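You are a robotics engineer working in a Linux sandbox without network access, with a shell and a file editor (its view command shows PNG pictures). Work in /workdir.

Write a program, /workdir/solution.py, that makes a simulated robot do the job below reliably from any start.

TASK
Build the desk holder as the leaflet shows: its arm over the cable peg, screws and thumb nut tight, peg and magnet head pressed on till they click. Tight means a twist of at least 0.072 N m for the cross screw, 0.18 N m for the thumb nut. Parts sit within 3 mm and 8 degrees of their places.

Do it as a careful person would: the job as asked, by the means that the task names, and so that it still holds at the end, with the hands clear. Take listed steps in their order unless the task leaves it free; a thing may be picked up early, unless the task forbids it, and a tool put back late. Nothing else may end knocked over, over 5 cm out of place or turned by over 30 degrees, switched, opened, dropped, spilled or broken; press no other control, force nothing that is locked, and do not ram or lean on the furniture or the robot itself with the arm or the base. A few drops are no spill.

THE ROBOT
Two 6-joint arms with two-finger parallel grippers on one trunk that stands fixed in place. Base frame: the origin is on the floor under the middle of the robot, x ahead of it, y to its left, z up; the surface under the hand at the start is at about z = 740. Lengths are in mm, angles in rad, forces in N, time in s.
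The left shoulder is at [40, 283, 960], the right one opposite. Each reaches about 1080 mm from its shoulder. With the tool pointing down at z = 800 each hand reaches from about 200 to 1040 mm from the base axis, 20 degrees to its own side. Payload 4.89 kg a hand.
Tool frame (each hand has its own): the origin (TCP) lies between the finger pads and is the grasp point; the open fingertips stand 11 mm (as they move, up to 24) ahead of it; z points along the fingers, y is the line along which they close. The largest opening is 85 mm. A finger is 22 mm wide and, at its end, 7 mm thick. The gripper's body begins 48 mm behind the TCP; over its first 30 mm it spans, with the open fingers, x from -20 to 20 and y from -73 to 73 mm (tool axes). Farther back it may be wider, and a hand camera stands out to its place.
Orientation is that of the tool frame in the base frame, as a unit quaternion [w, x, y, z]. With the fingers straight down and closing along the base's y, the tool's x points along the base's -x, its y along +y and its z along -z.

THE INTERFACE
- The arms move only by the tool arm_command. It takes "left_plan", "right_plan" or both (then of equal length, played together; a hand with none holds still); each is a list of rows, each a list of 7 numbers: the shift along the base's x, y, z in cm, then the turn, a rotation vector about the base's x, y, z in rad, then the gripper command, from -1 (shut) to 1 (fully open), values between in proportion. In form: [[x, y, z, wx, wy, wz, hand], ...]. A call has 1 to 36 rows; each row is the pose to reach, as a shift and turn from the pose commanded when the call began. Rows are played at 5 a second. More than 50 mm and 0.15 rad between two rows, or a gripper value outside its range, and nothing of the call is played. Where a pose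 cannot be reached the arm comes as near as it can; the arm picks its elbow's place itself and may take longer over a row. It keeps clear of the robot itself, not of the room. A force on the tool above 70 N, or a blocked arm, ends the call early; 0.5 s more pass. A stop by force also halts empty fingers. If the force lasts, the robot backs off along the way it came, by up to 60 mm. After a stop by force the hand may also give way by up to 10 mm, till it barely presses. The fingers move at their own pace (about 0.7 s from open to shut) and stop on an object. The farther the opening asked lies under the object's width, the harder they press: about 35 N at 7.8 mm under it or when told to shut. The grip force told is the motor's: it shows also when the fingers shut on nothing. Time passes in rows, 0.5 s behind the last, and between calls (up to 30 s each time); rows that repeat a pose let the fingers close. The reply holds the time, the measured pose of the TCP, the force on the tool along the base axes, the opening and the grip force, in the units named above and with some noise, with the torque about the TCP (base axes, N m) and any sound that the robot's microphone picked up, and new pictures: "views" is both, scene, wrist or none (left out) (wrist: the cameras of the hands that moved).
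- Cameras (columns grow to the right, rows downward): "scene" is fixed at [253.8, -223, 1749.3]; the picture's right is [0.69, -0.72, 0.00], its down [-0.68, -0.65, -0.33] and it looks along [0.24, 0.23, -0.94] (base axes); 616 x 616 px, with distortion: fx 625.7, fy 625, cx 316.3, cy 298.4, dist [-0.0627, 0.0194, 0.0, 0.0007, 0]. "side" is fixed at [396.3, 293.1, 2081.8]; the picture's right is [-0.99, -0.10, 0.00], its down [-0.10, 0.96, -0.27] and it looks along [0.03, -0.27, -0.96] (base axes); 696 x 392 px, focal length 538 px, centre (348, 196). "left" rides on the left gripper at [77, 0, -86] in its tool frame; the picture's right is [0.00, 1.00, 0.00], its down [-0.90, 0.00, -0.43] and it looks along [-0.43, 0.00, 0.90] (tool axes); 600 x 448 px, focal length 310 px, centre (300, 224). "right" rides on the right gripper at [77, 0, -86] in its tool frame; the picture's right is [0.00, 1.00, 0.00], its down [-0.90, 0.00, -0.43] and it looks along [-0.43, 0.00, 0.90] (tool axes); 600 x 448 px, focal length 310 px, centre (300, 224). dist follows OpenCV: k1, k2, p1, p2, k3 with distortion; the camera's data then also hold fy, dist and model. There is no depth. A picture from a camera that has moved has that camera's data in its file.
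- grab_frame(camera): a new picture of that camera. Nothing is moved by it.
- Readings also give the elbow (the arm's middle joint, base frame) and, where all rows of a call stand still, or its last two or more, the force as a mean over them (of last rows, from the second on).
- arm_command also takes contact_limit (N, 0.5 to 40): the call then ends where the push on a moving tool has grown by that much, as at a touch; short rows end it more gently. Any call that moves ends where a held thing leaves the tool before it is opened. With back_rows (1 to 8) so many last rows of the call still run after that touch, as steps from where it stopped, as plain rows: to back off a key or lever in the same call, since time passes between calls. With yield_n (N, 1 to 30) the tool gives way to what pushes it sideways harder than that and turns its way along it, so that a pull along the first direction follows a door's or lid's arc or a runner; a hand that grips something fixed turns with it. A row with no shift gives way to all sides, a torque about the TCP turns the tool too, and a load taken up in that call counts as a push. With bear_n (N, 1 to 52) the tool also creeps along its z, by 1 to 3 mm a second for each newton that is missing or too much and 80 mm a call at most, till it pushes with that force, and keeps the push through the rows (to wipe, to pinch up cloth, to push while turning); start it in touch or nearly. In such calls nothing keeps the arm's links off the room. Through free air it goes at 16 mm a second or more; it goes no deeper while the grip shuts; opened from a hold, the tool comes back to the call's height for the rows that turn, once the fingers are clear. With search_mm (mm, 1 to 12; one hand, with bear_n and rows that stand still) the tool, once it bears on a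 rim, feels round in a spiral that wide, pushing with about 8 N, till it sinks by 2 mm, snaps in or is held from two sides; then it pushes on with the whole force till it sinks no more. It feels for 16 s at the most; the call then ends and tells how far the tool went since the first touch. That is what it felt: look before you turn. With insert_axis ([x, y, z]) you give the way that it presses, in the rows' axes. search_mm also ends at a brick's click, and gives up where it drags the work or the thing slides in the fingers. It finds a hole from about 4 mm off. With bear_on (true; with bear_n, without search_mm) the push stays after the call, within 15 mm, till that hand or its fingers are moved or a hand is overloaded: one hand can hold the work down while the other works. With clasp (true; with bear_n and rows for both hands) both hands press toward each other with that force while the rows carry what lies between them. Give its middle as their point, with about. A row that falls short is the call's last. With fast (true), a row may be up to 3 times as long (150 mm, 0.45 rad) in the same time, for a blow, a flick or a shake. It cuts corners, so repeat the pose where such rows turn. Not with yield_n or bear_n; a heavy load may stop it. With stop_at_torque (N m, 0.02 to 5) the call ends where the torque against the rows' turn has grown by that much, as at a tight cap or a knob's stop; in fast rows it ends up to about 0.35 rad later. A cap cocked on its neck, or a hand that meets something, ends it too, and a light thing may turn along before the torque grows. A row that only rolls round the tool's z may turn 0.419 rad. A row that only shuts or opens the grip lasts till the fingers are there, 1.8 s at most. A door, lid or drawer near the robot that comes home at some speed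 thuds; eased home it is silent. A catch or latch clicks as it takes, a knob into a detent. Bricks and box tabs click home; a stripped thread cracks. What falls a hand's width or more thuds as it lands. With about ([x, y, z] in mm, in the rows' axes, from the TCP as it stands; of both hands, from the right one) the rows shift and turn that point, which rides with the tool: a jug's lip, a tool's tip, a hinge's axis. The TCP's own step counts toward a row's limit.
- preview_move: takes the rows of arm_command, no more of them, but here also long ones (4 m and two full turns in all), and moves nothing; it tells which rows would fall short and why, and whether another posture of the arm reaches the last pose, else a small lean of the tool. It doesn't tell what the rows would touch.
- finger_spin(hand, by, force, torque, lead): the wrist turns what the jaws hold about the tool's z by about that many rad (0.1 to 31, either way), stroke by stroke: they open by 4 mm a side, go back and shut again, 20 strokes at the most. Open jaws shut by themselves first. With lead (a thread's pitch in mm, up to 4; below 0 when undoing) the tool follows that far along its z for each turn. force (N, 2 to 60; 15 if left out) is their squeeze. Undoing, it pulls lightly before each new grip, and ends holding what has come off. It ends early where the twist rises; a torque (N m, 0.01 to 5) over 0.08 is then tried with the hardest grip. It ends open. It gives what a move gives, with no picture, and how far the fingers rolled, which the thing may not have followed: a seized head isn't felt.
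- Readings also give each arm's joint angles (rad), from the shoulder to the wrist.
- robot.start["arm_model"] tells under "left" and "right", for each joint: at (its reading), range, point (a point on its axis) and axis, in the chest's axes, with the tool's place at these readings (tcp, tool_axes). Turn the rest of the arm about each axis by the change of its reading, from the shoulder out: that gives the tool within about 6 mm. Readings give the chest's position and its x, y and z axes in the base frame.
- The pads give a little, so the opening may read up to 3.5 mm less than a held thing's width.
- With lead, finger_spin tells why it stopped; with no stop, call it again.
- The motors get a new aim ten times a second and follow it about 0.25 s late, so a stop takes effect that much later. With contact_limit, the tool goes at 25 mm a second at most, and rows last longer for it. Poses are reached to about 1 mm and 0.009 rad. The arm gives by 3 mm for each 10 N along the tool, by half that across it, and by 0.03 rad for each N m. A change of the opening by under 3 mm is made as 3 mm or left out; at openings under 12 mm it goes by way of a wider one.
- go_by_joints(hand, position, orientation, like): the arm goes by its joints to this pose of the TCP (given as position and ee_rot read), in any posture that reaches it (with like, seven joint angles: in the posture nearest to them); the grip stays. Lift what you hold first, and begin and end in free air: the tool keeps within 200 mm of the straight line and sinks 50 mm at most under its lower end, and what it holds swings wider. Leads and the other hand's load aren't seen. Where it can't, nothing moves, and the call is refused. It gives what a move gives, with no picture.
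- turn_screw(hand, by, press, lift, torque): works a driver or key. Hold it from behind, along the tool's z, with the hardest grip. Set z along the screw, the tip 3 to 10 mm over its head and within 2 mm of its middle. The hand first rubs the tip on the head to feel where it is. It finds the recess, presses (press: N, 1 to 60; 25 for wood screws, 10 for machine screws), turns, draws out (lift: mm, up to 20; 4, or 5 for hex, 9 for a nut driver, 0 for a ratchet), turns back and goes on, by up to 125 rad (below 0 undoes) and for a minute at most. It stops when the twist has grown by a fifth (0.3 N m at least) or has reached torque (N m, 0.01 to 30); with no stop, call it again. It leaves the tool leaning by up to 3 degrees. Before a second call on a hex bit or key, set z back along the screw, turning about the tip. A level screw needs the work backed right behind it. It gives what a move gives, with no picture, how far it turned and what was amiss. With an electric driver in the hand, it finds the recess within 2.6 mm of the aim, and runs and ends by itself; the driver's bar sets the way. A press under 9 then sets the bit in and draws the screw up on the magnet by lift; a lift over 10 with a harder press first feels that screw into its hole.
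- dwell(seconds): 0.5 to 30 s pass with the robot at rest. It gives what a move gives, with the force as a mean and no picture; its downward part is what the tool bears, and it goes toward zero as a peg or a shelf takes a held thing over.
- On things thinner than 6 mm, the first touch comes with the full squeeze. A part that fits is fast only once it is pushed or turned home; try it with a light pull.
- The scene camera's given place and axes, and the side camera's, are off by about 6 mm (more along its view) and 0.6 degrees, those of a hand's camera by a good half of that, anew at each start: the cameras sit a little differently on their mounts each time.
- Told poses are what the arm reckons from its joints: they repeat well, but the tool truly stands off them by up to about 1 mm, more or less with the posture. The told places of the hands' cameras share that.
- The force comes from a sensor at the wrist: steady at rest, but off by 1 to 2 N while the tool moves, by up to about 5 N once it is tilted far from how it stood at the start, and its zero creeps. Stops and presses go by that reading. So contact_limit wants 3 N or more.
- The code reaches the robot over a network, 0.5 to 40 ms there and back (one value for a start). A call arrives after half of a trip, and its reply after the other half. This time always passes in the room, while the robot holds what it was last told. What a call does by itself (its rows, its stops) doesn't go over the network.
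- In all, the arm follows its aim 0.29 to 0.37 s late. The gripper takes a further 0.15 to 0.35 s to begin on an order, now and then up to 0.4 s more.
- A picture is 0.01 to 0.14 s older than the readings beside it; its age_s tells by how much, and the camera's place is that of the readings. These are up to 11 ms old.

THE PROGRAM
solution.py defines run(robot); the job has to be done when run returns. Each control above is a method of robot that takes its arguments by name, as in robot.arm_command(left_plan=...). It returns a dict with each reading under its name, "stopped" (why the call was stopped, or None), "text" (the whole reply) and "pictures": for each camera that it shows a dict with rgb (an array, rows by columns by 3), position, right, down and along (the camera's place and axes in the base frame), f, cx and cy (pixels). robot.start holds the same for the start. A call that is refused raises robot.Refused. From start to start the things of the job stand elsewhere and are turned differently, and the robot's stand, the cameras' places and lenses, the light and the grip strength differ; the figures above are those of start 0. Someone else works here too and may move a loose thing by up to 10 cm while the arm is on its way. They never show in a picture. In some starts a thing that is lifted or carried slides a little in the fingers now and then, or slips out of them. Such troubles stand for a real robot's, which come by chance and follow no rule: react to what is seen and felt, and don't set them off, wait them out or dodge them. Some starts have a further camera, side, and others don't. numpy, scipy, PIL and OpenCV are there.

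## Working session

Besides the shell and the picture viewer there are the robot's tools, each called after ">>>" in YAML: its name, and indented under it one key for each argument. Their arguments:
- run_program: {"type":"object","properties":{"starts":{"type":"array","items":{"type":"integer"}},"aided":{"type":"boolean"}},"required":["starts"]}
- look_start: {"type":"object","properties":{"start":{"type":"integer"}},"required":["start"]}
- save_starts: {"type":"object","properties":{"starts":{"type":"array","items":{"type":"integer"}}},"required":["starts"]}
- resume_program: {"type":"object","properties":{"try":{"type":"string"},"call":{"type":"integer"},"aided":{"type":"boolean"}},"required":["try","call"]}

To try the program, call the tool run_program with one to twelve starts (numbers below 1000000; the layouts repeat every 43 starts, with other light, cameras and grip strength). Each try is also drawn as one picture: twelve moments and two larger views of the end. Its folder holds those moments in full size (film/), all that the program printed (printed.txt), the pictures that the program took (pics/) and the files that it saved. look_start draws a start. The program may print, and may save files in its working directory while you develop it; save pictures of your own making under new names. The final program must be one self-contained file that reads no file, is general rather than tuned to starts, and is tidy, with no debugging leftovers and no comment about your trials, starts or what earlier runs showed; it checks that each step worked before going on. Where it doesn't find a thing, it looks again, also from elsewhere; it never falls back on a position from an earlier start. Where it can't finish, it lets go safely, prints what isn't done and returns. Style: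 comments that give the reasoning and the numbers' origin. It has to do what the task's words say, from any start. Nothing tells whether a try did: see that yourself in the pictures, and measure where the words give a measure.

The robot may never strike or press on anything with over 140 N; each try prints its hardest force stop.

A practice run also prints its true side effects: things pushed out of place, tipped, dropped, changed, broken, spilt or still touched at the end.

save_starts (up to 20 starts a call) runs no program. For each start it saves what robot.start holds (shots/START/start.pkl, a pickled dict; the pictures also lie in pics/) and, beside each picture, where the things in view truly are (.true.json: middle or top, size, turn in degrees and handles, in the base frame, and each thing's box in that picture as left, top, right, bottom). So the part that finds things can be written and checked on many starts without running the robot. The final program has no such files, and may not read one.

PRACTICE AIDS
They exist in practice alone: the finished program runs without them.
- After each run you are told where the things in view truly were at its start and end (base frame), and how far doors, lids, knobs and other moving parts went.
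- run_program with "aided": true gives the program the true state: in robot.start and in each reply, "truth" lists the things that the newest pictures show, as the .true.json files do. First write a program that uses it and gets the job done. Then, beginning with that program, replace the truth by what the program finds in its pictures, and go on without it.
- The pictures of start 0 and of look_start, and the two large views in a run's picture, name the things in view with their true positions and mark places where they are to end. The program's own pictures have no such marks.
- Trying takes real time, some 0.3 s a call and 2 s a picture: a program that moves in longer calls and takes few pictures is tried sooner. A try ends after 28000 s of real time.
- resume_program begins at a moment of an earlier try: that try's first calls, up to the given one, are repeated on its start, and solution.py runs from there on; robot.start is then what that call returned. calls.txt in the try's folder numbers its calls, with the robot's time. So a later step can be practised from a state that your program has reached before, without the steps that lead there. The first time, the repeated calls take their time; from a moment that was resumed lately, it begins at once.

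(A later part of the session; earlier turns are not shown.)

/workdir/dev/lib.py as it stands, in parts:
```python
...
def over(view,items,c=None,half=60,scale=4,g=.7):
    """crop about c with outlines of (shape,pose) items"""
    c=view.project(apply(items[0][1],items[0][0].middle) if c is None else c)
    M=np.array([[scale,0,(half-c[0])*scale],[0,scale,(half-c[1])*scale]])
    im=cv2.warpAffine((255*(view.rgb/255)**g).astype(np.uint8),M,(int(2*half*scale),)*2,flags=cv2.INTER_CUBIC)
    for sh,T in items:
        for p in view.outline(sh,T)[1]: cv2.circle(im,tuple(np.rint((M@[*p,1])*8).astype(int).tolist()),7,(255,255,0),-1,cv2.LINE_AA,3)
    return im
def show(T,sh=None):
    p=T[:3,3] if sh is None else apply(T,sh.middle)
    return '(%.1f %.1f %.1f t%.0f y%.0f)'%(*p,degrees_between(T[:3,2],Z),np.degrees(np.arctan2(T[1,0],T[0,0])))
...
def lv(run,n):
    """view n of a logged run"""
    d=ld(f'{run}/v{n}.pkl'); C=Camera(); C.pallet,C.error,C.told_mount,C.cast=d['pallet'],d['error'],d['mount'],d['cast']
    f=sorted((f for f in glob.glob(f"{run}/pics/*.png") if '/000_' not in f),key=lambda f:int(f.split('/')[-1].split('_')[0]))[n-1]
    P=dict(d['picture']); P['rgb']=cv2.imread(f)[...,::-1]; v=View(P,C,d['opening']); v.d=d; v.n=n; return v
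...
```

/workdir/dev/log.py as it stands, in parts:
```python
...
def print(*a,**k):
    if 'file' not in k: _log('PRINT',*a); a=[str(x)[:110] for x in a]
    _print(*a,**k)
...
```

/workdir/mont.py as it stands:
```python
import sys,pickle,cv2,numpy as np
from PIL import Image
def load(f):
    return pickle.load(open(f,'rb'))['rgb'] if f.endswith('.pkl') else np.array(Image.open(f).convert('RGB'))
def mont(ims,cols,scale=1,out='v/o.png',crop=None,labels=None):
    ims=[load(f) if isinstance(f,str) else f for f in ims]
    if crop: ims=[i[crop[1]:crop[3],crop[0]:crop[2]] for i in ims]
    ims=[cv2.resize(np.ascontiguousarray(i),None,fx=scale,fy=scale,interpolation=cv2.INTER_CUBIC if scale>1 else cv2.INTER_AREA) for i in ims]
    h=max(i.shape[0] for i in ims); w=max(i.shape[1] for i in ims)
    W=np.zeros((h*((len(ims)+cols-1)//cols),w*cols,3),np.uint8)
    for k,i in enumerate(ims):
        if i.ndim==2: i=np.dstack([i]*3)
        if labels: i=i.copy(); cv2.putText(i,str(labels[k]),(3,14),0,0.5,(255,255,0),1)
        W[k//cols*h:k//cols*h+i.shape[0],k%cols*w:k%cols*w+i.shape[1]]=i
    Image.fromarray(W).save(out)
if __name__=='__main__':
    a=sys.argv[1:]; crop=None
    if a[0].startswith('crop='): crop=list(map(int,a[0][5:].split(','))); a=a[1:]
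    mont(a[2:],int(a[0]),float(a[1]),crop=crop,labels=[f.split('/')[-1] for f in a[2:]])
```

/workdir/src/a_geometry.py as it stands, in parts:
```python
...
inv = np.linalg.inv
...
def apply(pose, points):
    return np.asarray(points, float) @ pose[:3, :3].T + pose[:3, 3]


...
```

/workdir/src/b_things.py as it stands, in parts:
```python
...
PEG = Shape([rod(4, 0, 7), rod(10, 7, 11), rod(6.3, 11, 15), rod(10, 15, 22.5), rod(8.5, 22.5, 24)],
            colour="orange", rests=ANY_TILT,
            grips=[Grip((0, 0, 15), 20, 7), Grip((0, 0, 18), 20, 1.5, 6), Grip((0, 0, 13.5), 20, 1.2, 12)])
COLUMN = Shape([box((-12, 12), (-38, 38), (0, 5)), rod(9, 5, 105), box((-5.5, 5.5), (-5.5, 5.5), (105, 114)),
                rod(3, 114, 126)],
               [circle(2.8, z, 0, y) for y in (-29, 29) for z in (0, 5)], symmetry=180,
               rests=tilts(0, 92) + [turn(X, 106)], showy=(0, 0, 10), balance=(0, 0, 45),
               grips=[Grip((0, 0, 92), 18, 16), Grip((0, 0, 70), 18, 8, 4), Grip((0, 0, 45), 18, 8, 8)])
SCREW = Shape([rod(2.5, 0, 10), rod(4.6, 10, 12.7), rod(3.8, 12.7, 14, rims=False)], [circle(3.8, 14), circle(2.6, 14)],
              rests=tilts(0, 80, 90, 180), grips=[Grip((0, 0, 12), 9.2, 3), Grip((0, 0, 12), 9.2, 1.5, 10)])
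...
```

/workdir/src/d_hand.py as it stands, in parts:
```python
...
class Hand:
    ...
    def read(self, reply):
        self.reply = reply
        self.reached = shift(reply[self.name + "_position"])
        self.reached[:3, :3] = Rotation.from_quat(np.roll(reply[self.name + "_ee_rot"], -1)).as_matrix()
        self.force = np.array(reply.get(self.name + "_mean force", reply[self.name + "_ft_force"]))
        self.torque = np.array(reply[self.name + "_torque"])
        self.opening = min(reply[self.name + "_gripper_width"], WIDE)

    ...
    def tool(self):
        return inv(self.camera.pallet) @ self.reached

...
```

>>> run_program:
  starts: [0,1,2,5,6,8]
  aided: true

```text
start 0: the program ran to its end; ended at 1241 s after 453 calls; force stops 0; side effects: none; picture: runs/017_start0/film.png
truly, at the start (base frame, mm): flanged column middle [659.0, 99.0, 815.0], turned -173.0 degrees; foot cover middle [435.0, -59.0, 759.0], turned 11.0 degrees; holder arm middle [610.0, -160.0, 773.0], turned -90.0 degrees; nylon washer middle [495.0, -160.0, 762.0], turned -90.0 degrees; cross screw middle [515.0, 140.0, 771.0], turned -90.0 degrees; cross screw middle [515.0, 90.0, 771.0], turned -90.0 degrees; thumb nut middle [399.0, -187.0, 759.0], turned -175.0 degrees; magnet head middle [590.0, -311.0, 761.0], turned 150.0 degrees; cable peg middle [486.0, 67.0, 764.0], turned 83.0 degrees; cross screwdriver middle [553.0, 228.0, 854.0], turned 81.0 degrees; green-sealed box middle [648.0, 435.0, 807.0], turned -90.0 degrees; weighted base middle [575.0, -30.0, 758.0], turned -90.0 degrees; red-sealed box middle [706.0, 433.0, 807.0], turned -90.0 degrees; desk holder leaflet middle [862.0, -37.0, 873.0], turned -101.0 degrees; blue-sealed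 box middle [764.0, 435.0, 807.0], turned -90.0 degrees; desk holder pallet middle [535.0, -30.0, 781.0], turned -90.0 degrees
truly, at the end (base frame, mm): flanged column middle [600.0, -30.0, 824.0], turned 90.0 degrees; foot cover middle [600.0, -29.0, 768.0], turned 91.0 degrees; holder arm middle [575.0, -29.0, 879.0], turned -91.0 degrees; nylon washer middle [600.0, -30.0, 878.0], turned -91.0 degrees; cross screw middle [600.0, -59.0, 763.0], turned 13.0 degrees; cross screw middle [600.0, -1.0, 763.0], turned 76.0 degrees; thumb nut middle [600.0, -30.0, 887.0], turned 178.0 degrees; magnet head middle [548.0, -29.0, 892.0], turned 165.0 degrees; cable peg middle [547.0, -30.0, 766.0], turned 84.0 degrees; export carton back bottom flap middle [646.0, 685.0, 751.0], turned to 0.0 degrees (shut 90.0, open 0.0); green-sealed box middle [648.0, 435.0, 807.0], turned -90.0 degrees; export carton right bottom flap middle [650.0, 655.0, 744.0], turned to -0.0 degrees (shut 90.0, open 0.0)
truly, parts that move: export carton back bottom flap turns from 90 (shut) to 0 (open) degrees: 0 at the start, 0 to 0 on the way, 0 at the end; export carton right bottom flap turns from 90 (shut) to 0 (open) degrees: -0 at the start, -0 to -0 on the way, -0 at the end
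Starting over with setting the first screw in: the screw has shifted too far in the fingers
The desk holder is built.

start 1: the program ran to its end; ended at 380 s after 266 calls; force stops 0; side effects: none; picture: runs/017_start1/film.png
truly, at the start (base frame, mm): flanged column middle [463.0, 187.0, 815.0], turned 180.0 degrees; foot cover middle [318.0, -3.0, 759.0], turned 156.0 degrees; holder arm middle [510.0, -160.0, 773.0], turned -90.0 degrees; nylon washer middle [395.0, -160.0, 762.0], turned -90.0 degrees; cross screw middle [415.0, 140.0, 771.0], turned -90.0 degrees; cross screw middle [415.0, 90.0, 771.0], turned -90.0 degrees; thumb nut middle [338.0, -248.0, 759.0], turned -107.0 degrees; magnet head middle [520.0, -323.0, 761.0], turned 34.0 degrees; cable peg middle [475.0, 52.0, 764.0], turned -130.0 degrees; cross screwdriver middle [453.0, 228.0, 854.0], turned 81.0 degrees; desk holder leaflet middle [731.0, -81.0, 873.0], turned -92.0 degrees; green-sealed box middle [548.0, 435.0, 807.0], turned -90.0 degrees; weighted base middle [475.0, -30.0, 758.0], turned -90.0 degrees; red-sealed box middle [606.0, 433.0, 807.0], turned -90.0 degrees; desk holder pallet middle [435.0, -30.0, 781.0], turned -90.0 degrees; blue-sealed box middle [664.0, 435.0, 807.0], turned -90.0 degrees
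truly, at the end (base frame, mm): flanged column middle [500.0, -31.0, 824.0], turned -89.0 degrees; foot cover middle [318.0, -3.0, 759.0], turned 156.0 degrees; holder arm middle [510.0, -160.0, 773.0], turned -90.0 degrees; nylon washer middle [395.0, -160.0, 762.0], turned -90.0 degrees; cross screw middle [436.0, 93.0, 759.0], turned -90.0 degrees; cross screw middle [500.0, -1.0, 767.0], turned -92.0 degrees; thumb nut middle [338.0, -248.0, 759.0], turned -107.0 degrees; magnet head middle [520.0, -323.0, 761.0], turned 34.0 degrees; cable peg middle [447.0, -30.0, 766.0], turned -127.0 degrees; export carton back bottom flap middle [546.0, 685.0, 751.0], turned to 0.0 degrees (shut 90.0, open 0.0); green-sealed box middle [548.0, 435.0, 807.0], turned -90.0 degrees; red-sealed box middle [606.0, 433.0, 807.0], turned -90.0 degrees; export carton back wall middle [660.0, 685.0, 751.0], turned to 178.0 degrees (shut 90.0, open 0.0); blue-sealed box middle [664.0, 435.0, 807.0], turned -90.0 degrees; export carton front bottom flap middle [546.0, 835.0, 742.0], turned to 0.0 degrees (shut 90.0, open 0.0); export carton left bottom flap middle [550.0, 865.0, 748.0], turned to 0.0 degrees (shut 90.0, open 0.0)
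truly, parts that move: export carton back bottom flap turns from 90 (shut) to 0 (open) degrees: 0 at the start, 0 to 0 on the way, 0 at the end; export carton back wall turns from 90 (shut) to 0 (open) degrees: 178 at the start, 178 to 178 on the way, 178 at the end; export carton front bottom flap turns from 90 (shut) to 0 (open) degrees: 0 at the start, 0 to 0 on the way, 0 at the end; export carton right bottom flap turns from 90 (shut) to 0 (open) degrees: -0 at the start, -0 to -0 on the way, -0 at the end; export carton left bottom flap turns from 90 (shut) to 0 (open) degrees: 0 at the start, 0 to 0 on the way, 0 at the end
Starting over with setting the second screw in: stopped in row 11 (right hand): the held thing left the tool; 
Stopped at setting the second screw in: the screw was not found.  Not done: setting the second screw in, tight

start 2: the program ran to its end; ended at 414 s after 297 calls; force stops 0; side effects: none; picture: runs/017_start2/film.png
truly, at the start (base frame, mm): flanged column middle [398.0, 180.0, 815.0], turned 49.0 degrees; foot cover middle [371.0, 19.0, 759.0], turned 67.0 degrees; holder arm middle [560.0, -160.0, 773.0], turned -90.0 degrees; nylon washer middle [445.0, -160.0, 762.0], turned -90.0 degrees; cross screw middle [465.0, 90.0, 771.0], turned -90.0 degrees; thumb nut middle [402.0, -221.0, 759.0], turned 121.0 degrees; magnet head middle [509.0, -224.0, 761.0], turned -30.0 degrees; cable peg middle [477.0, 176.0, 764.0], turned 14.0 degrees; cross screwdriver middle [503.0, 228.0, 854.0], turned 81.0 degrees; weighted base middle [525.0, -30.0, 758.0], turned -90.0 degrees; desk holder pallet middle [485.0, -30.0, 781.0], turned -90.0 degrees; desk holder leaflet middle [791.0, -103.0, 873.0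], turned -81.0 degrees; red-sealed box middle [656.0, 433.0, 807.0], turned -90.0 degrees; green-sealed box middle [598.0, 435.0, 807.0], turned -90.0 degrees; blue-sealed box middle [714.0, 435.0, 807.0], turned -90.0 degrees; orange-sealed box middle [772.0, 433.0, 807.0], turned -90.0 degrees
truly, at the end (base frame, mm): flanged column middle [549.0, -30.0, 824.0], turned 90.0 degrees; foot cover middle [371.0, 19.0, 759.0], turned 67.0 degrees; holder arm middle [560.0, -160.0, 773.0], turned -90.0 degrees; nylon washer middle [445.0, -160.0, 762.0], turned -90.0 degrees; cross screw middle [469.0, 86.0, 771.0], turned -78.0 degrees; thumb nut middle [402.0, -221.0, 759.0], turned 121.0 degrees; magnet head middle [509.0, -224.0, 761.0], turned -30.0 degrees; cable peg middle [497.0, -30.0, 766.0], turned 0.0 degrees; export carton back bottom flap middle [596.0, 685.0, 751.0], turned to 0.0 degrees (shut 90.0, open 0.0); green-sealed box middle [598.0, 435.0, 807.0], turned -90.0 degrees; red-sealed box middle [656.0, 433.0, 807.0], turned -90.0 degrees
truly, parts that move: export carton back bottom flap turns from 90 (shut) to 0 (open) degrees: 0 at the start, 0 to 0 on the way, 0 at the end; export carton right bottom flap turns from 90 (shut) to 0 (open) degrees: -0 at the start, -0 to -0 on the way, -0 at the end
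Starting over with setting the first screw in: there is no room for the hand
Starting over with setting the first screw in: the screw has shifted too far in the fingers
Starting over with setting the first screw in: the fingers missed the screw
Stopped at setting the first screw in: the screw was not found.  Not done: setting the first screw in, setting

start 5: the program ran to its end; ended at 310 s after 193 calls; force stops 0; side effects: none; picture: runs/017_start5/film.png
truly, at the start (base frame, mm): flanged column middle [613.0, 139.0, 815.0], turned -75.0 degrees; foot cover middle [395.0, 287.0, 759.0], turned -107.0 degrees; holder arm middle [560.0, -60.0, 773.0], turned -90.0 degrees; nylon washer middle [445.0, -60.0, 762.0], turned -90.0 degrees; cross screw middle [465.0, 240.0, 771.0], turned -90.0 degrees; cross screw middle [465.0, 190.0, 771.0], turned -90.0 degrees; thumb nut middle [421.0, 167.0, 759.0], turned 110.0 degrees; magnet head middle [405.0, 89.0, 761.0], turned 83.0 degrees; cable peg middle [346.0, -73.0, 764.0], turned -36.0 degrees; red-sealed box middle [656.0, 533.0, 807.0], turned -90.0 degrees; green-sealed box middle [598.0, 535.0, 807.0], turned -90.0 degrees; blue-sealed box middle [714.0, 535.0, 807.0], turned -90.0 degrees; cross screwdriver middle [503.0, 328.0, 854.0], turned 81.0 degrees; orange-sealed box middle [772.0, 533.0, 807.0], turned -90.0 degrees; ribbed foam stand middle [685.0, 535.0, 757.0], turned -90.0 degrees; weighted base middle [525.0, 70.0, 758.0], turned -90.0 degrees
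truly, at the end (base frame, mm): flanged column middle [587.0, 209.0, 815.0], turned -57.0 degrees; foot cover middle [395.0, 287.0, 759.0], turned -107.0 degrees; holder arm middle [560.0, -60.0, 773.0], turned -90.0 degrees; nylon washer middle [445.0, -60.0, 762.0], turned -90.0 degrees; cross screw middle [465.0, 240.0, 771.0], turned -90.0 degrees; cross screw middle [465.0, 190.0, 771.0], turned -90.0 degrees; thumb nut middle [421.0, 167.0, 759.0], turned 110.0 degrees; magnet head middle [405.0, 89.0, 761.0], turned 83.0 degrees; cable peg middle [497.0, 70.0, 766.0], turned -33.0 degrees; green-sealed box middle [598.0, 535.0, 807.0], turned -90.0 degrees; red-sealed box middle [656.0, 533.0, 807.0], turned -90.0 degrees; cross screwdriver middle [503.0, 328.0, 854.0], turned 81.0 degrees; export carton right bottom flap middle [600.0, 755.0, 744.0], turned to -0.0 degrees (shut 90.0, open 0.0); blue-sealed box middle [714.0, 535.0, 807.0], turned -90.0 degrees; export carton back bottom flap middle [596.0, 785.0, 751.0], turned to 0.0 degrees (shut 90.0, open 0.0); ribbed foam stand middle [685.0, 535.0, 757.0], turned -90.0 degrees
truly, parts that move: export carton right bottom flap turns from 90 (shut) to 0 (open) degrees: -0 at the start, -0 to -0 on the way, -0 at the end; export carton back bottom flap turns from 90 (shut) to 0 (open) degrees: 0 at the start, 0 to 0 on the way, 0 at the end
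Starting over with pressing in the cable peg: the cable peg has shifted too far in the fingers
Starting over with setting the column in its pocket: the column is not on its seat
Starting over with setting the column in its pocket: the column has shifted too far in the fingers
Starting over with setting the column in its pocket: the hand fell short of its aim
Starting over with setting the column in its pocket: the hand fell short of its aim
Starting over with setting the column in its pocket: the hand fell short of its aim
Starting over with setting the column in its pocket: the hand fell short of its aim
Starting over with setting the column in its pocket: the hand fell short of its aim
Stopped at setting the column in its pocket: it failed each time.  Not done: setting the column in its pocket,
Starting over with taking the hand away: the hand fell short of its aim
Starting over with taking the hand away: the hand fell short of its aim
Starting over with taking the hand away: the hand fell short of its aim

start 6: the program ran to its end; ended at 201 s after 134 calls; force stops 0; side effects: none; picture: runs/017_start6/film.png
truly, at the start (base frame, mm): flanged column middle [666.0, 211.0, 815.0], turned -5.0 degrees; foot cover middle [470.0, 73.0, 759.0], turned 86.0 degrees; holder arm middle [660.0, -110.0, 773.0], turned -90.0 degrees; nylon washer middle [545.0, -110.0, 762.0], turned -90.0 degrees; cross screw middle [565.0, 190.0, 771.0], turned -90.0 degrees; cross screw middle [565.0, 140.0, 771.0], turned -90.0 degrees; thumb nut middle [678.0, -185.0, 759.0], turned 36.0 degrees; magnet head middle [729.0, -277.0, 761.0], turned 49.0 degrees; cable peg middle [612.0, -278.0, 764.0], turned 137.0 degrees; cross screwdriver middle [603.0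, 278.0, 854.0], turned 81.0 degrees; weighted base middle [625.0, 20.0, 758.0], turned -90.0 degrees; desk holder pallet middle [585.0, 20.0, 781.0], turned -90.0 degrees; desk holder leaflet middle [903.0, 95.0, 873.0], turned -91.0 degrees; green-sealed box middle [698.0, 485.0, 807.0], turned -90.0 degrees; red-sealed box middle [756.0, 483.0, 807.0], turned -90.0 degrees; blue-sealed box middle [814.0, 485.0, 807.0], turned -90.0 degrees
truly, at the end (base frame, mm): flanged column middle [666.0, 211.0, 815.0], turned -5.0 degrees; foot cover middle [470.0, 73.0, 759.0], turned 86.0 degrees; holder arm middle [660.0, -110.0, 773.0], turned -90.0 degrees; nylon washer middle [545.0, -110.0, 762.0], turned -90.0 degrees; cross screw middle [565.0, 190.0, 771.0], turned -90.0 degrees; thumb nut middle [678.0, -185.0, 759.0], turned 36.0 degrees; magnet head middle [729.0, -277.0, 761.0], turned 49.0 degrees; cable peg middle [620.0, -86.0, 762.0], turned -85.0 degrees; green-sealed box middle [698.0, 485.0, 807.0], turned -90.0 degrees
Starting over with pressing in the cable peg: the cable peg has shifted too far in the fingers
Starting over with pressing in the cable peg: stopped in row 12 (right hand): the held thing left the tool; th
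Starting over with pressing in the cable peg: there is no room to grip the cable peg
Starting over with pressing in the cable peg: there is no room to grip the cable peg
Starting over with pressing in the cable peg: there is no room to grip the cable peg
Starting over with pressing in the cable peg: there is no room to grip the cable peg
Starting over with pressing in the cable peg: there is no room to grip the cable peg
Stopped at pressing in the cable peg: it failed each time.  Not done: pressing in the cable peg, setting the c

start 8: the program ran to its end; ended at 301 s after 200 calls; force stops 0; side effects: none; picture: runs/017_start8/film.png
truly, at the start (base frame, mm): flanged column middle [533.0, 267.0, 815.0], turned 122.0 degrees; foot cover middle [516.0, 184.0, 759.0], turned 162.0 degrees; holder arm middle [510.0, -60.0, 773.0], turned -90.0 degrees; nylon washer middle [395.0, -60.0, 762.0], turned -90.0 degrees; cross screw middle [415.0, 240.0, 771.0], turned -90.0 degrees; cross screw middle [415.0, 190.0, 771.0], turned -90.0 degrees; thumb nut middle [382.0, -3.0, 759.0], turned 31.0 degrees; magnet head middle [376.0, -235.0, 761.0], turned -136.0 degrees; cable peg middle [495.0, -95.0, 764.0], turned 96.0 degrees; cross screwdriver middle [453.0, 328.0, 854.0], turned 81.0 degrees; desk holder leaflet middle [729.0, -4.0, 873.0], turned -93.0 degrees; weighted base middle [475.0, 70.0, 758.0], turned -90.0 degrees; desk holder pallet middle [435.0, 70.0, 781.0], turned -90.0 degrees; green-sealed box middle [548.0, 535.0, 807.0], turned -90.0 degrees; red-sealed box middle [606.0, 533.0, 807.0], turned -90.0 degrees; blue-sealed box middle [664.0, 535.0, 807.0], turned -90.0 degrees
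truly, at the end (base frame, mm): flanged column middle [498.0, 71.0, 830.0], turned 89.0 degrees; foot cover middle [516.0, 184.0, 759.0], turned 162.0 degrees; holder arm middle [510.0, -60.0, 773.0], turned -90.0 degrees; nylon washer middle [395.0, -60.0, 762.0], turned -90.0 degrees; cross screw middle [415.0, 240.0, 771.0], turned -90.0 degrees; cross screw middle [501.0, 104.0, 776.0], turned 24.0 degrees; thumb nut middle [382.0, -3.0, 759.0], turned 31.0 degrees; magnet head middle [376.0, -235.0, 761.0], turned -137.0 degrees; cable peg middle [447.0, 77.0, 771.0], turned 97.0 degrees; green-sealed box middle [548.0, 535.0, 807.0], turned -90.0 degrees; red-sealed box middle [606.0, 533.0, 807.0], turned -90.0 degrees; blue-sealed box middle [664.0, 535.0, 807.0], turned -90.0 degrees; ribbed foam stand middle [635.0, 535.0, 757.0], turned -90.0 degrees; orange-sealed box middle [722.0, 533.0, 807.0], turned -90.0 degrees
Starting over with setting the first screw in: there is no room for the hand
Starting over with setting the first screw in: the fingers missed the screw
Starting over with setting the first screw in: the screw is no longer where it was
Starting over with setting the first screw in: there is no room to grip the screw
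Starting over with setting the first screw in: the screw slipped
Starting over with setting the first screw in: there is no room to grip the screw
Starting over with setting the first screw in: there is no room to grip the screw
Stopped at setting the first screw in: it failed each time.  Not done: setting the first screw in, setting the
```

```bash
cd /workdir && ./lg 017 1 "setting the first screw in #" 45 190; echo; ./lg 017 2 "setting the first screw in #" 40 190
```

```text
  191 ===== setting the first screw in #108 cpu 75
  197 inspect [screw] -> fit(-19.9 120.2 12.0 t0.0 y-0.0) s0.56 m84 v27
  197 plan [screw] -> plan right pick[-22 129 44 lean -24 -6 spin 105] put[63 37 42 lean -24 -7 spin 106] open23 grip(0, 0, 12)/3 final=1 v27
  210 pick [screw] v28 (-19.9 120.3 12.0 t0.0 y105.0) w8.8
  212 check_hold v29 d [ 0.02 -0.05  0.01] [-0. -0.  0.] fit(65.1 28.5 28.2 t0.4 y105.6) s0.55 m46
  212 track [column [v29]] [fit(40.6 -0.2 0.0 t0.0 y0.1) s0.73 m354 fit(65.8 -0.7 9.0 t0.0 y0.5) s0.62 m396]
  228 track [column [v30 v31]] [fit(40.4 0.0 0.0 t0.0 y0.1) s0.81 m1101 fit(65.5 -0.2 9.0 t0.0 y0.7) s0.61 m856]
  228 measure [screw] -> 0.06 fit(65.3 28.6 8.1 t0.4 y0.7) s0.49 m40
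  228 ===== setting the second screw in #136 cpu 79
  234 inspect [screw] -> fit(-20.0 170.2 12.0 t0.0 y-0.0) s0.59 m93 v33
  234 plan [screw] -> plan right pick[-20 161 44 lean 25 -0 spin 90] put[63 -38 42 lean 24 -6 spin 76] open23 grip(0, 0, 12)/3 final=1 v33
  246 pick [screw] v34 (-20.0 170.3 12.0 t0.0 y90.0) w8.8
  249    #151 {} p [453.1, 42.5, 941.8] F [-0.2, -0.3, 0.3] T -0.04 w 0.0 ['heard: thud', 'the held thing left the tool']
  255 inspect [screw] v36
  265 candidates [screw [v37 v38 v39 v40]] -> [fit(-144.7 62.9 2.7 t80.0 y-168.5) s0.58 m49 fit(-144.2 17.1 4.8 t77.2 y179.7) s0.51 m47 fit(167.6 28.8 6.0 t108.9 y-13.6) s0.41 m22 fit(171.3 
  265 survey [0] (275.5 -50.0 118.2 t27.0 y-1.5)
  272 inspect [screw] v42
  279 inspect [screw] v44
  286 inspect [screw] v46
  311 calibrate [] ('left', 24, array([435.31, -29.91, 751.69]), array([-2.06,  1.74, -0.42]))
  315 candidates [screw [v47 v48 v49 v54]] -> [fit(167.9 28.7 6.1 t106.1 y-11.2) s0.39 m39 fit(-167.8 106.4 7.3 t100.2 y178.6) s0.41 m34 fit(-144.6 18.7 0.6 t79.3 y178.4) s0.26 m3 fit(155.0 
  315 survey [60] (275.6 -48.0 118.2 t27.0 y-1.5)
  323 inspect [screw] v56
  330 inspect [screw] v58
  338 inspect [screw] v60
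  354 candidates [screw [v61 v62 v63 v64]] -> [fit(167.0 75.6 7.9 t110.1 y-14.5) s0.46 m35 fit(-144.7 15.1 1.6 t80.8 y-179.9) s0.42 m31 fit(-158.0 217.0 14.5 t174.3 y179.9) s0.15 m-12] v64
  354 survey [-60] (277.3 -56.0 118.2 t27.0 y-1.5)
  361 inspect [screw] v66
  369 inspect [screw] v68
  369    preview right hand would fall short: row 1 (row 1: the arm would meet the other arm; short by 11.0 mm and 0.017 rad; no clear posture reac
  375 inspect [screw] v70
  375 ===== taking the hand away #265 cpu 95
  380 end cpu 95

  138 ===== setting the first screw in #98 cpu 19
  144 inspect [screw] -> fit(-19.8 120.2 12.0 t0.0 y0.0) s0.60 m95 v25
  144 plan [screw] -> plan right pick[-13 127 44 lean -18 18 spin 45] put[67 38 42 lean -24 6 spin 75] open23 grip(0, 0, 12)/3 final=1 v25
  158 pick [screw] v26 (-19.8 120.2 12.0 t0.0 y45.0) w8.7
  161 check_hold v27 d [-0.01 -0.01 -0.01] [-0. -0. -0.] fit(65.4 29.0 28.3 t0.4 y75.3) s0.44 m29
  161 track [column [v27]] [fit(39.9 0.1 0.0 t0.0 y0.0) s0.78 m300 fit(65.0 -0.3 9.0 t0.0 y0.4) s0.74 m553]
  169 !! measure Retry there is no room for the hand v27 [fit(64.2 24.2 22.1 t15.0 y75.4) s0.13 m-13 fit(62.8 18.5 21.9 t14.8 y75.2) s0.16 m-11 fit(39.9 0.1 0.0 t0.0 y0.0) s0.78 m300 fit(65.
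  176 inspect [screw] -> fit(62.2 30.4 9.6 t12.5 y75.2) s0.55 m77 v29
  176 plan [screw] -> plan right pick[64 36 42 lean -17 -1 spin 122] put[62 38 42 lean -24 -7 spin 105] open23 grip(0, 0, 12)/3 final=1 v29
  192 pick [screw] v30 (62.7 29.7 9.6 t12.5 y119.6) w9.1
  195 check_hold v31 d [ 5.22 -0.04 -5.56] [-0.01 -1.14 -0.  ] fit(65.3 25.3 35.4 t1.3 y105.3) s0.63 m63
  202 check_hold v32 d [-1.82 -0.1  -5.92] [ -0.01 -14.9    0.  ] fit(-21.3 123.6 39.9 t14.9 y105.4) s0.52 m45
  204 check_hold v33 d [-0.   -0.05 -0.  ] [-0. -0.  0.] fit(-20.2 120.1 35.7 t0.2 y105.4) s0.56 m52
  207    #145 {cl: 4} p [462.0, 100.3, 797.7] F [0.9, 1.1, -0.1] T -0.12 w 9.1 ['touch']
  208    #146 {cl: 4} p [462.3, 99.7, 796.4] F [2.1, 0.6, 0.3] T -0.19 w 9.1 ['touch']
  210    #147 {'bear_n': 4, ax} p [462.4, 99.8, 796.2] F [2.9, -2.0, 3.1] T -0.18 w 9.1 []
  216    #148 {'bear_n': 9, 'search_mm': 4, ax} p [462.7, 100.5, 794.1] F [0.9, 0.2, 0.5] T -0.15 w 8.7 ['went: [0.1, 0.6, -2.1]', 'it sank and bears again, or is held from two sides']
  217    #149 {cl: 4} p [462.7, 100.5, 794.1] F [1.7, 0.6, 0.6] T -0.19 w 8.7 ['touch']
  218    #150 {'bear_n': 4, ax} p [462.7, 100.6, 794.1] F [0.9, 0.0, 2.9] T -0.15 w 8.7 []
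  224    #151 {'bear_n': 9, 'search_mm': 4, ax} p [462.7, 100.3, 794.1] F [2.4, 1.4, 1.2] T -0.23 w 8.7 ['went: [0.0, -0.3, 0.0]', 'it sank and bears again, or is held from two sides']
  225    #152 {cl: 4} p [462.7, 100.3, 794.1] F [2.3, 1.0, 0.4] T -0.23 w 8.7 ['touch']
  227    #153 {'bear_n': 4, ax} p [462.7, 100.4, 794.0] F [1.7, 0.3, 3.1] T -0.23 w 8.7 []
  229 check_hold v34 d [-4.38  0.01 10.47] [-0.    5.92 -0.  ] fit(-19.6 116.3 24.2 t6.3 y105.5) s0.53 m47
  230 check_hold v35 d [-0.    0.05 -0.  ] [-0. -0. -0.] fit(-20.3 119.9 34.4 t0.1 y105.5) s0.62 m62
  235    #160 {cl: 4} p [461.5, 101.2, 800.2] F [1.7, 0.5, 0.2] T -0.12 w 8.7 ['touch']
  236    #161 {'bear_n': 4, ax} p [461.6, 100.9, 799.5] F [1.8, -1.4, 4.3] T -0.12 w 8.7 []
  247    #162 {'bear_n': 9, 'search_mm': 4, ax} p [463.4, 97.6, 795.2] F [0.9, 1.6, 0.6] T -0.15 w 8.7 ['went: [1.5, -3.5, -3.9]', 'it sank and bears again, or is held from two sides']
  248    #163 {cl: 4} p [463.4, 97.6, 795.2] F [1.2, 1.3, 0.3] T -0.12 w 8.7 ['touch']
  250    #164 {'bear_n': 4, ax} p [463.4, 97.7, 795.1] F [1.0, 0.5, 3.0] T -0.14 w 8.7 []
  256    #165 {'bear_n': 9, 'search_mm': 4, ax} p [463.1, 98.1, 795.1] F [1.2, 1.1, -0.3] T -0.09 w 8.7 ['went: [-0.4, 0.7, -0.2]', 'it sank and bears again, or is held from two sides']
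  257    #166 {cl: 4} p [463.1, 98.1, 795.0] F [0.7, 0.6, -0.4] T -0.06 w 8.7 ['touch']
  259    #167 {'bear_n': 4, ax} p [463.1, 98.2, 795.0] F [0.6, 0.4, 2.4] T -0.1 w 8.7 []
  262 set_down [] 
  268 inspect [screw] -> fit(-20.0 119.9 12.0 t0.0 y0.0) s0.42 m46 v37
  268 plan [screw] -> plan right pick[-11 120 44 lean -0 25 spin 0] put[67 38 42 lean -24 6 spin 75] open23 grip(0, 0, 12)/3 final=1 v37
  284 !! pick Retry the fingers missed the screw v38 
  290 inspect [screw] v40
  300 candidates [screw [v41 v42 v43 v44]] -> [fit(249.7 118.3 -7.4 t93.9 y-95.8) s0.34 m12 fit(288.2 123.9 -5.2 t95.3 y-93.6) s0.31 m11 fit(-159.0 115.1 12.9 t174.2 y179.9) s0.19 m-6 fit(15
  300 survey [0] (287.1 -76.9 118.2 t27.0 y8.5)
  307 inspect [screw] v46
```

```bash
cd /workdir && ./lg 017 5 "cable peg #" 62 190; echo; ./lg 017 6 "cable peg #" 24 190
```

```text
   44 ===== pressing in the cable peg #41 cpu 10
   58 inspect [cable peg] -> fit(-139.2 -142.9 0.0 t0.0 y-0.0) s0.63 m293 v15
   58 plan [cable peg] -> plan left pick[-139 -143 33 lean 0 0 spin -90] put[12 0 35 lean 0 0 spin -90] open34 grip(0, 0, 15)/7 final=1 v15
   70 pick [cable peg] v16 (-139.4 -142.9 0.0 t0.0 y-90.0) w19.5
   74 check_hold v17 d [ 1.12 -0.41 -5.61] [ -0.06 -21.51   0.01] fit(11.2 0.5 28.8 t21.6 y-90.0) s0.53 m154
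   81 check_hold v18 d [ 2.16 -0.11 -6.5 ] [-0.06 -8.09  0.  ] fit(-120.3 -112.8 26.6 t29.7 y-90.1) s0.68 m252
   84 check_hold v19 d [-0.04  0.15  0.01] [ 0.01  0.13 -0.  ] fit(-120.2 -114.6 20.1 t21.6 y-90.0) s0.63 m217
   86    #64 {cl: 4} p [365.4, -52.3, 787.3] F [0.8, -0.3, 0.4] T 0.01 w 19.5 ['touch']
   87    #65 {cl: 4} p [365.3, -52.3, 787.3] F [0.6, -0.6, 0.1] T 0.02 w 19.5 ['touch']
   88    #66 {'bear_n': 4, ax} p [365.3, -52.4, 787.3] F [0.5, -0.1, 2.7] T 0.03 w 19.5 []
   92 set_down [] 
   97 inspect [cable peg] -> fit(-119.1 -115.9 0.0 t0.0 y-0.0) s0.66 m302 v21
   97 plan [cable peg] -> plan left pick[-119 -116 33 lean 0 0 spin -0] put[12 0 35 lean 0 0 spin 0] open34 grip(0, 0, 15)/7 final=1 v21
  109 pick [cable peg] v22 (-119.2 -116.1 0.0 t0.0 y-0.0) w19.5
  113 check_hold v23 d [-0.04 -0.    0.  ] [ 0.03  0.08 -0.  ] fit(12.0 -0.0 22.6 t0.1 y0.4) s0.42 m81
  113 track [base [v23]] [fit(40.6 0.2 0.0 t0.0 y-0.0) s0.78 m364]
  117    #87 {cl: 4} p [498.0, 70.0, 793.5] F [0.5, -0.3, -0.3] T 0.01 w 19.5 ['touch']
  119    #88 {'bear_n': 4} p [498.2, 69.8, 793.1] F [-2.0, 1.8, 3.9] T 0.01 w 19.5 []
  136    #89 {'bear_n': 22, 'search_mm': 4} p [497.8, 69.1, 790.0] F [2.7, 14.8, 9.5] T -0.02 w 19.5 ['the left tool went since the first touch: [0.0, -0.8, -2.3]']
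  138    #90 {'bear_n': 22} p [497.7, 69.1, 786.0] F [1.4, 13.7, 15.3] T -0.03 w 19.5 ['heard: snap']
  148 track [base [v24 v25]] [fit(40.4 -0.5 0.0 t0.0 y0.2) s0.78 m985]
  148 measure [cable peg] -> 1.07 fit(12.0 -0.3 3.1 t0.8 y0.2) s0.61 m316
  148 ===== setting the column in its pocket #98 cpu 17
  154 inspect [column] -> fit(128.3 69.0 0.0 t0.0 y15.4) s0.75 m707 v27
  154 plan [column] -> plan left pick[128 69 101 lean 0 0 spin 30] put[65 -0 110 lean 0 0 spin 15] open32 grip(0, 0, 92)/16 final=1 v27
  168 pick [column] v28 (128.7 69.1 0.0 t0.0 y15.4) w17.5
  170 check_hold v29 d [-0.03 -0.29  9.57] [-0.1   0.3  -3.02] fit(65.0 -0.9 16.5 t0.3 y3.5) s0.67 m395
  172 check_hold v30 d [-0.01  0.03 -0.  ] [-0.07 -0.   -0.12] fit(66.8 -1.1 25.7 t0.5 y0.5) s0.64 m375
  172 track [base [v30]] [fit(40.7 -0.2 0.0 t0.0 y0.2) s0.87 m509]
  177    #119 {cl: 4} p [549.2, 69.7, 872.9] F [0.6, -0.6, 0.0] T 0.0 w 17.5 ['touch']
  179    #120 {'bear_n': 4} p [549.3, 69.6, 872.8] F [0.2, -0.5, 2.5] T -0.01 w 17.5 []
  196    #121 {'bear_n': 9, 'search_mm': 4} p [553.3, 72.4, 871.7] F [0.8, -4.1, 7.8] T -0.06 w 17.5 ['the left tool went since the first touch: [3.8, 2.6, -1.3]']
  197    #122 {cl: 4} p [553.6, 72.4, 871.6] F [0.5, -0.8, 0.1] T -0.03 w 17.5 ['touch']
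  199    #123 {'bear_n': 4} p [553.9, 71.7, 871.4] F [0.2, -0.9, 4.0] T -0.03 w 17.5 []
  208 track [base [v31 v32]] [fit(40.0 -0.5 0.0 t0.0 y0.2) s0.64 m485]
  208 !! measure Retry the column is not on its seat v32 [fit(63.6 0.0 5.6 t0.4 y0.2) s0.25 m-3 fit(63.9 1.0 8.9 t1.2 y0.2) s0.26 m13 fit(63.4 -0.0 10.8 t0.9 y0.5) s0.23 m-43 fit(64.3 0.8 14
  214 inspect [column] -> fit(74.1 -0.0 21.2 t94.8 y170.1) s0.55 m333 v34
  214    preview left hand would fall short: row 6 (row 6: the arm would meet the robot's body; short by 19.0 mm and 0.0 rad; another posture of th
  214    preview left hand would fall short: row 6, 7 (row 6: the arm would meet the robot's body; short by 47.0 mm and 0.0 rad; another posture of
  214    preview left hand would fall short: row 5, 6, 7 (row 5: the arm would meet the other arm; short by 21.0 mm and 0.105 rad; no clear posture
  214    preview left hand would fall short: row 6 (row 6: the arm would meet the robot's body; short by 19.0 mm and 0.0 rad; another posture of th
  214    preview left hand would fall short: row 6, 7 (row 6: the arm would meet the robot's body; short by 47.0 mm and 0.0 rad; another posture of
  214    preview left hand would fall short: row 5, 6, 7 (row 5: the arm would meet the other arm; short by 21.0 mm and 0.105 rad; no clear posture
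  214    preview left hand would fall short: row 6 (row 6: the arm would meet the robot's body; short by 41.0 mm and 0.0 rad; another posture of th
  214    preview left hand would fall short: row 6 (row 6: the arm would meet the robot's body; short by 20.0 mm and 0.0 rad; another posture of th
  214    preview left hand would fall short: row 5, 6, 7 (row 5: the arm would meet the other arm; short by 24.0 mm and 0.14 rad; no clear posture 
  214    preview left hand would fall short: row 6 (row 6: the arm would meet the robot's body; short by 41.0 mm and 0.0 rad; another posture of th
  214    preview left hand would fall short: row 6, 7 (row 6: the arm would meet the robot's body; short by 47.0 mm and 0.0 rad; another posture of
  214 plan [column] -> plan left pick[128 1 34 lean 0 30 spin 1] put[-28 -245 53 lean 56 -33 spin 60] open32 grip(0, 0, 45)/8 final=0 v34
  242 pick [column] v35 (73.8 -0.5 21.2 t94.8 y170.1) w18.2
  249 check_hold v36 d [0.58 0.06 2.87] [0.   6.39 0.27] fit(-19.0 -228.1 16.4 t6.8 y60.1) s0.71 m537
  249 !! set_down Retry the column has shifted too far in the fingers v36 
  255    #161 {} p [434.7, -172.5, 851.7] F [1.2, -2.4, 1.5] T 0.28 w 18.2 ['left hand out of reach, approached as far as the arm can: row 7 (row 7: the arm would meet the other arm; short b
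  255 !! set_down Retry the hand fell short of its aim v36 
  259    #164 {} p [434.6, -172.4, 868.5] F [1.0, -2.9, 0.9] T 0.31 w 18.2 ['left hand out of reach, approached as far as the arm can: row 2 (row 2: the arm would meet the other arm; short b
  259 !! set_down Retry the hand fell short of its aim v36 
  264    #167 {} p [434.9, -172.1, 887.0] F [1.6, -1.8, 1.0] T 0.25 w 18.2 ['left hand out of reach, approached as far as the arm can: row 1 (row 1: the arm would meet the other arm; short b
  264 !! set_down Retry the hand fell short of its aim v36 
  268    #170 {} p [435.0, -171.9, 901.6] F [1.0, -2.6, 1.2] T 0.3 w 18.2 ['left hand out of reach, approached as far as the arm can: row 2 (row 2: the arm would meet the other arm; short by
  268 !! set_down Retry the hand fell short of its aim v36 
  273    #173 {} p [435.3, -171.8, 914.1] F [1.1, -2.9, 1.6] T 0.35 w 18.2 ['left hand out of reach, approached as far as the arm can: row 2 (row 2: the arm would meet the other arm; short b
  273 !! set_down Retry the hand fell short of its aim v36 

   46 ===== pressing in the cable peg #41 cpu 11
   66 inspect [cable peg] -> fit(27.6 -297.7 0.0 t0.0 y-0.0) s0.68 m319 v15
   66 plan [cable peg] -> plan right pick[28 -298 33 lean 0 -0 spin 60] put[12 -0 35 lean 0 0 spin 60] open34 grip(0, 0, 15)/7 final=1 v15
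   78 pick [cable peg] v16 (27.7 -297.6 0.0 t0.0 y60.0) w19.7
   82 check_hold v17 d [ 0.73 -0.18 -9.24] [ -0.05 -23.18   0.01] fit(12.2 -0.3 31.8 t23.0 y60.0) s0.60 m184
   89 check_hold v18 d [ 0.07 -0.02  0.01] [-0.01  0.11 -0.  ] fit(-117.3 -106.3 19.0 t22.6 y60.0) s0.57 m171
   92    #64 {cl: 4} p [467.4, -85.1, 784.7] F [-0.8, -0.2, 0.8] T 0.02 w 19.7 ['touch']
   94    #65 {cl: 4} p [467.4, -85.1, 784.7] F [-0.3, -0.1, 0.5] T 0.02 w 19.7 ['touch']
   95    #66 {'bear_n': 4} p [467.5, -85.1, 784.7] F [-1.0, -0.4, 2.9] T 0.02 w 19.7 []
   99 set_down [] 
  104 inspect [cable peg] -> fit(-117.5 -105.8 0.0 t0.0 y0.0) s0.64 m285 v20
  104 plan [cable peg] -> plan right pick[-118 -106 33 lean 0 0 spin -30] put[12 0 35 lean 0 0 spin -30] open34 grip(0, 0, 15)/7 final=1 v20
  116 pick [cable peg] v21 (-117.9 -106.1 0.0 t0.0 y-30.0) w19.7
  120    #83 {} p [596.4, 20.4, 807.6] F [-0.4, -0.1, 0.0] T 0.02 w 0.0 ['the held thing left the tool']
  127 inspect [cable peg] v23
  142 candidates [cable peg [v24 v25 v26 v27]] -> [fit(23.8 -105.5 10.8 t88.9 y1.8) s0.51 m186 fit(19.7 322.3 -7.0 t37.2 y-40.0) s0.16 m-13] v27
  142 survey [0] (300.1 76.7 118.2 t27.0 y-1.0)
  151 inspect [cable peg] -> fit(23.0 -105.8 10.7 t91.0 y-178.4) s0.69 m295 v29
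  151 !! plan Retry there is no room to grip the cable peg v29 
  162 inspect [cable peg] -> fit(23.5 -106.2 10.0 t89.8 y14.0) s0.66 m286 v31
  162 !! plan Retry there is no room to grip the cable peg v31 
  172 inspect [cable peg] -> fit(23.4 -106.2 10.0 t90.4 y-177.8) s0.66 m294 v33
  172 !! plan Retry there is no room to grip the cable peg v33 
  182 inspect [cable peg] -> fit(23.5 -106.3 9.7 t89.2 y7.7) s0.71 m309 v35
```

```bash
cd /workdir && cat > /tmp/t.py <<'E'
exec(open('dev/lib.py').read())
ims=[]
for r,n,sh,nm,h in (('5',17,PEG,'peg',60),('5',23,PEG,'peg',60),('6',17,PEG,'peg',60),('5',29,COLUMN,'column',120),('5',30,COLUMN,'column',120),('2',27,SCREW,'screw',40),('2',31,SCREW,'screw',40),('2',32,SCREW,'screw',40)):
    v=lv('runs/017_start'+r,n); held=v.d['held']; T=v.tool@held
    print(r,n,show(T,sh),[(t['name'][-5:],apply(inv(v.camera.pallet),t['centre']),t['tilt']) for t in v.d['truth'] if t['name'].endswith(nm)])
    ims.append(over(v,[(sh,T)],None,h,200/h))
mont(ims,4)
E
python3 /tmp/t.py;  ./lg 017 8 "cable peg #" 44 190
```

```text
5 17 (11.6 -0.6 35.1 t0 y-90) [('e peg', array([11.1 ,  0.9 , 32.32]), 0)]
5 23 (12.0 0.0 34.6 t0 y0) [('e peg', array([12.05, -0.25, 34.33]), 0)]
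6 17 (12.4 0.4 34.6 t0 y60) [('e peg', array([12.56, -0.4 , 33.66]), 0)]
5 29 (64.8 -0.5 89.2 t0 y0) [('olumn', array([64.02, -0.32, 81.16]), 0)]
5 30 (66.3 -0.9 88.7 t1 y0) [('olumn', array([65.04, -0.33, 90.12]), 1)]
2 27 (65.4 29.0 35.3 t0 y75) [('screw', array([65.22, 30.37, 35.85]), 0)]
2 31 (64.7 27.6 35.1 t0 y105) [('screw', array([65.22, 28.34, 34.85]), 13)]
2 32 (-20.2 119.5 42.4 t0 y105) [('screw', array([-20.9 , 122.22,  34.85]), 13)]
   45 ===== pressing in the cable peg #41 cpu 10
   59 inspect [cable peg] -> fit(60.4 -164.8 0.0 t0.0 y-0.0) s0.63 m285 v15
   59 plan [cable peg] -> plan left pick[60 -165 33 lean 0 0 spin -90] put[12 0 35 lean 0 0 spin -90] open34 grip(0, 0, 15)/7 final=1 v15
   72 pick [cable peg] v16 (60.2 -165.1 0.0 t0.0 y-90.0) w19.6
   75 check_hold v17 d [-0.12  0.01  0.  ] [-0.    0.05  0.  ] fit(12.0 0.4 23.1 t0.3 y-90.2) s0.47 m99
   75 track [base [v17]] [fit(40.5 -0.0 0.0 t0.0 y-0.0) s0.83 m541]
   80    #60 {cl: 4} p [447.0, 70.5, 791.8] F [-0.3, -0.7, 0.3] T 0.0 w 19.6 ['touch']
   82    #61 {'bear_n': 4} p [447.0, 70.4, 791.8] F [-0.8, -0.1, 3.0] T 0.01 w 19.6 []
   90    #62 {'bear_n': 22, 'search_mm': 4} p [447.0, 71.1, 788.8] F [-0.4, -1.3, -0.2] T 0.04 w 19.6 ['the left tool went since the first touch: [0.0, 0.8, -2.7]', 'it sank and bears again,
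   91    #63 {'bear_n': 22} p [446.8, 70.6, 786.3] F [-4.6, 0.9, 18.7] T 0.02 w 19.6 ['heard: snap']
  101 track [base [v18 v19]] [fit(40.1 -0.0 0.0 t0.0 y0.1) s0.68 m779]
  101 measure [cable peg] -> 0.15 fit(12.3 0.3 2.1 t0.2 y0.1) s0.59 m293
  101 ===== setting the column in its pocket #71 cpu 13
  107 inspect [column] -> fit(98.2 197.1 0.0 t0.0 y31.9) s0.72 m622 v21
  107 plan [column] -> plan left pick[98 197 101 lean 0 0 spin -73] put[65 0 110 lean 0 0 spin -105] open32 grip(0, 0, 92)/16 final=1 v21
  121 pick [column] v22 (98.2 196.8 0.0 t0.0 y31.9) w17.6
  124 check_hold v23 d [0.48 0.29 0.01] [-0.28  0.07 -0.65] fit(65.0 -0.3 25.9 t0.1 y0.5) s0.72 m412
  124 track [base [v23]] [fit(39.6 -0.3 0.0 t0.0 y0.0) s0.77 m384]
  130    #90 {cl: 4} p [499.4, 69.3, 862.1] F [0.4, -0.9, 0.7] T 0.02 w 17.6 ['touch']
  132    #91 {'bear_n': 4} p [499.6, 69.3, 862.1] F [-0.2, -0.5, 3.2] T -0.01 w 17.6 []
  142 track [base [v24 v25]] [fit(39.5 -0.2 0.0 t0.0 y0.1) s0.67 m490]
  142 measure [column] -> -0.73 fit(65.0 0.1 8.3 t0.0 y-0.1) s0.79 m923
  142 ===== setting the first screw in #99 cpu 17
  150 inspect [screw] -> fit(-20.1 120.0 12.0 t0.0 y0.0) s0.60 m97 v27
  150 plan [screw] -> plan left pick[-20 111 44 lean 25 0 spin -90] put[70 37 42 lean -22 13 spin 60] open23 grip(0, 0, 12)/3 final=1 v27
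  166 pick [screw] v28 (-20.1 120.1 12.0 t0.0 y-90.0) w8.8
  175 check_hold v29 d [-6.8  -0.01  9.39] [ 0.   -7.88 -0.  ] fit(66.7 31.2 15.9 t8.1 y59.7) s0.55 m49
  177 check_hold v30 d [ 2.65 -0.02 -3.77] [-0.   10.95 -0.  ] fit(65.2 29.7 32.2 t10.8 y59.6) s0.66 m63
  180 check_hold v31 d [ 0. -0.  0.] [-0. -0. -0.] fit(65.2 29.8 27.1 t0.0 y59.6) s0.52 m42
  180 track [column [v31]] [fit(40.0 0.3 0.0 t0.0 y0.1) s0.75 m286 fit(65.2 0.2 9.0 t0.0 y-0.1) s0.63 m481]
  188 !! measure Retry there is no room for the hand v31 [fit(62.7 25.6 20.4 t14.5 y59.6) s0.13 m-15 fit(59.7 20.4 20.4 t15.0 y59.6) s0.12 m-19 fit(40.0 0.3 0.0 t0.0 y0.1) s0.75 m286 fit(65.
  194 inspect [screw] -> fit(65.4 24.4 16.0 t71.1 y120.5) s0.46 m66 v33
  194 plan [screw] -> plan left pick[52 46 39 lean -31 -19 spin -58] put[75 39 42 lean -25 25 spin 45] open23 grip(0, 0, 12)/1.5 final=1 v33
  210 !! pick Retry the fingers missed the screw v34 
  215 inspect [screw] -> fit(60.9 25.6 8.2 t8.9 y-0.1) s0.54 m79 v36
  224 plan [screw] -> plan right pick[63 32 42 lean -16 -0 spin 121] put[65 36 45 lean -18 0 spin 90] open23 grip(0, 0, 12)/1.5 final=1 v36
  228 !! pick Retry the screw is no longer where it was v37 
  236 inspect [screw] -> fit(66.1 33.8 15.9 t85.4 y-178.4) s0.46 m50 v39
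  236 !! plan Retry there is no room to grip the screw v39 
  244 inspect [screw] -> fit(63.5 30.5 8.4 t10.4 y0.2) s0.64 m106 v41
  244 plan [screw] -> plan right pick[66 37 42 lean -18 2 spin 106] put[63 39 44 lean -24 -6 spin 105] open23 grip(0, 0, 12)/1.5 final=1 v41
  259 pick [screw] v42 (63.4 30.4 8.4 t10.4 y104.3) w8.4
  261 check_hold v43 d [-0.01 -0.02 -0.01] [-0.  0.  0.] fit(66.1 30.2 29.5 t0.3 y104.7) s0.41 m24
  261 track [column [v43]] [fit(40.5 0.7 0.0 t0.0 y0.1) s0.26 m11 fit(65.1 0.3 9.0 t0.0 y-0.1) s0.06 m-178]
```

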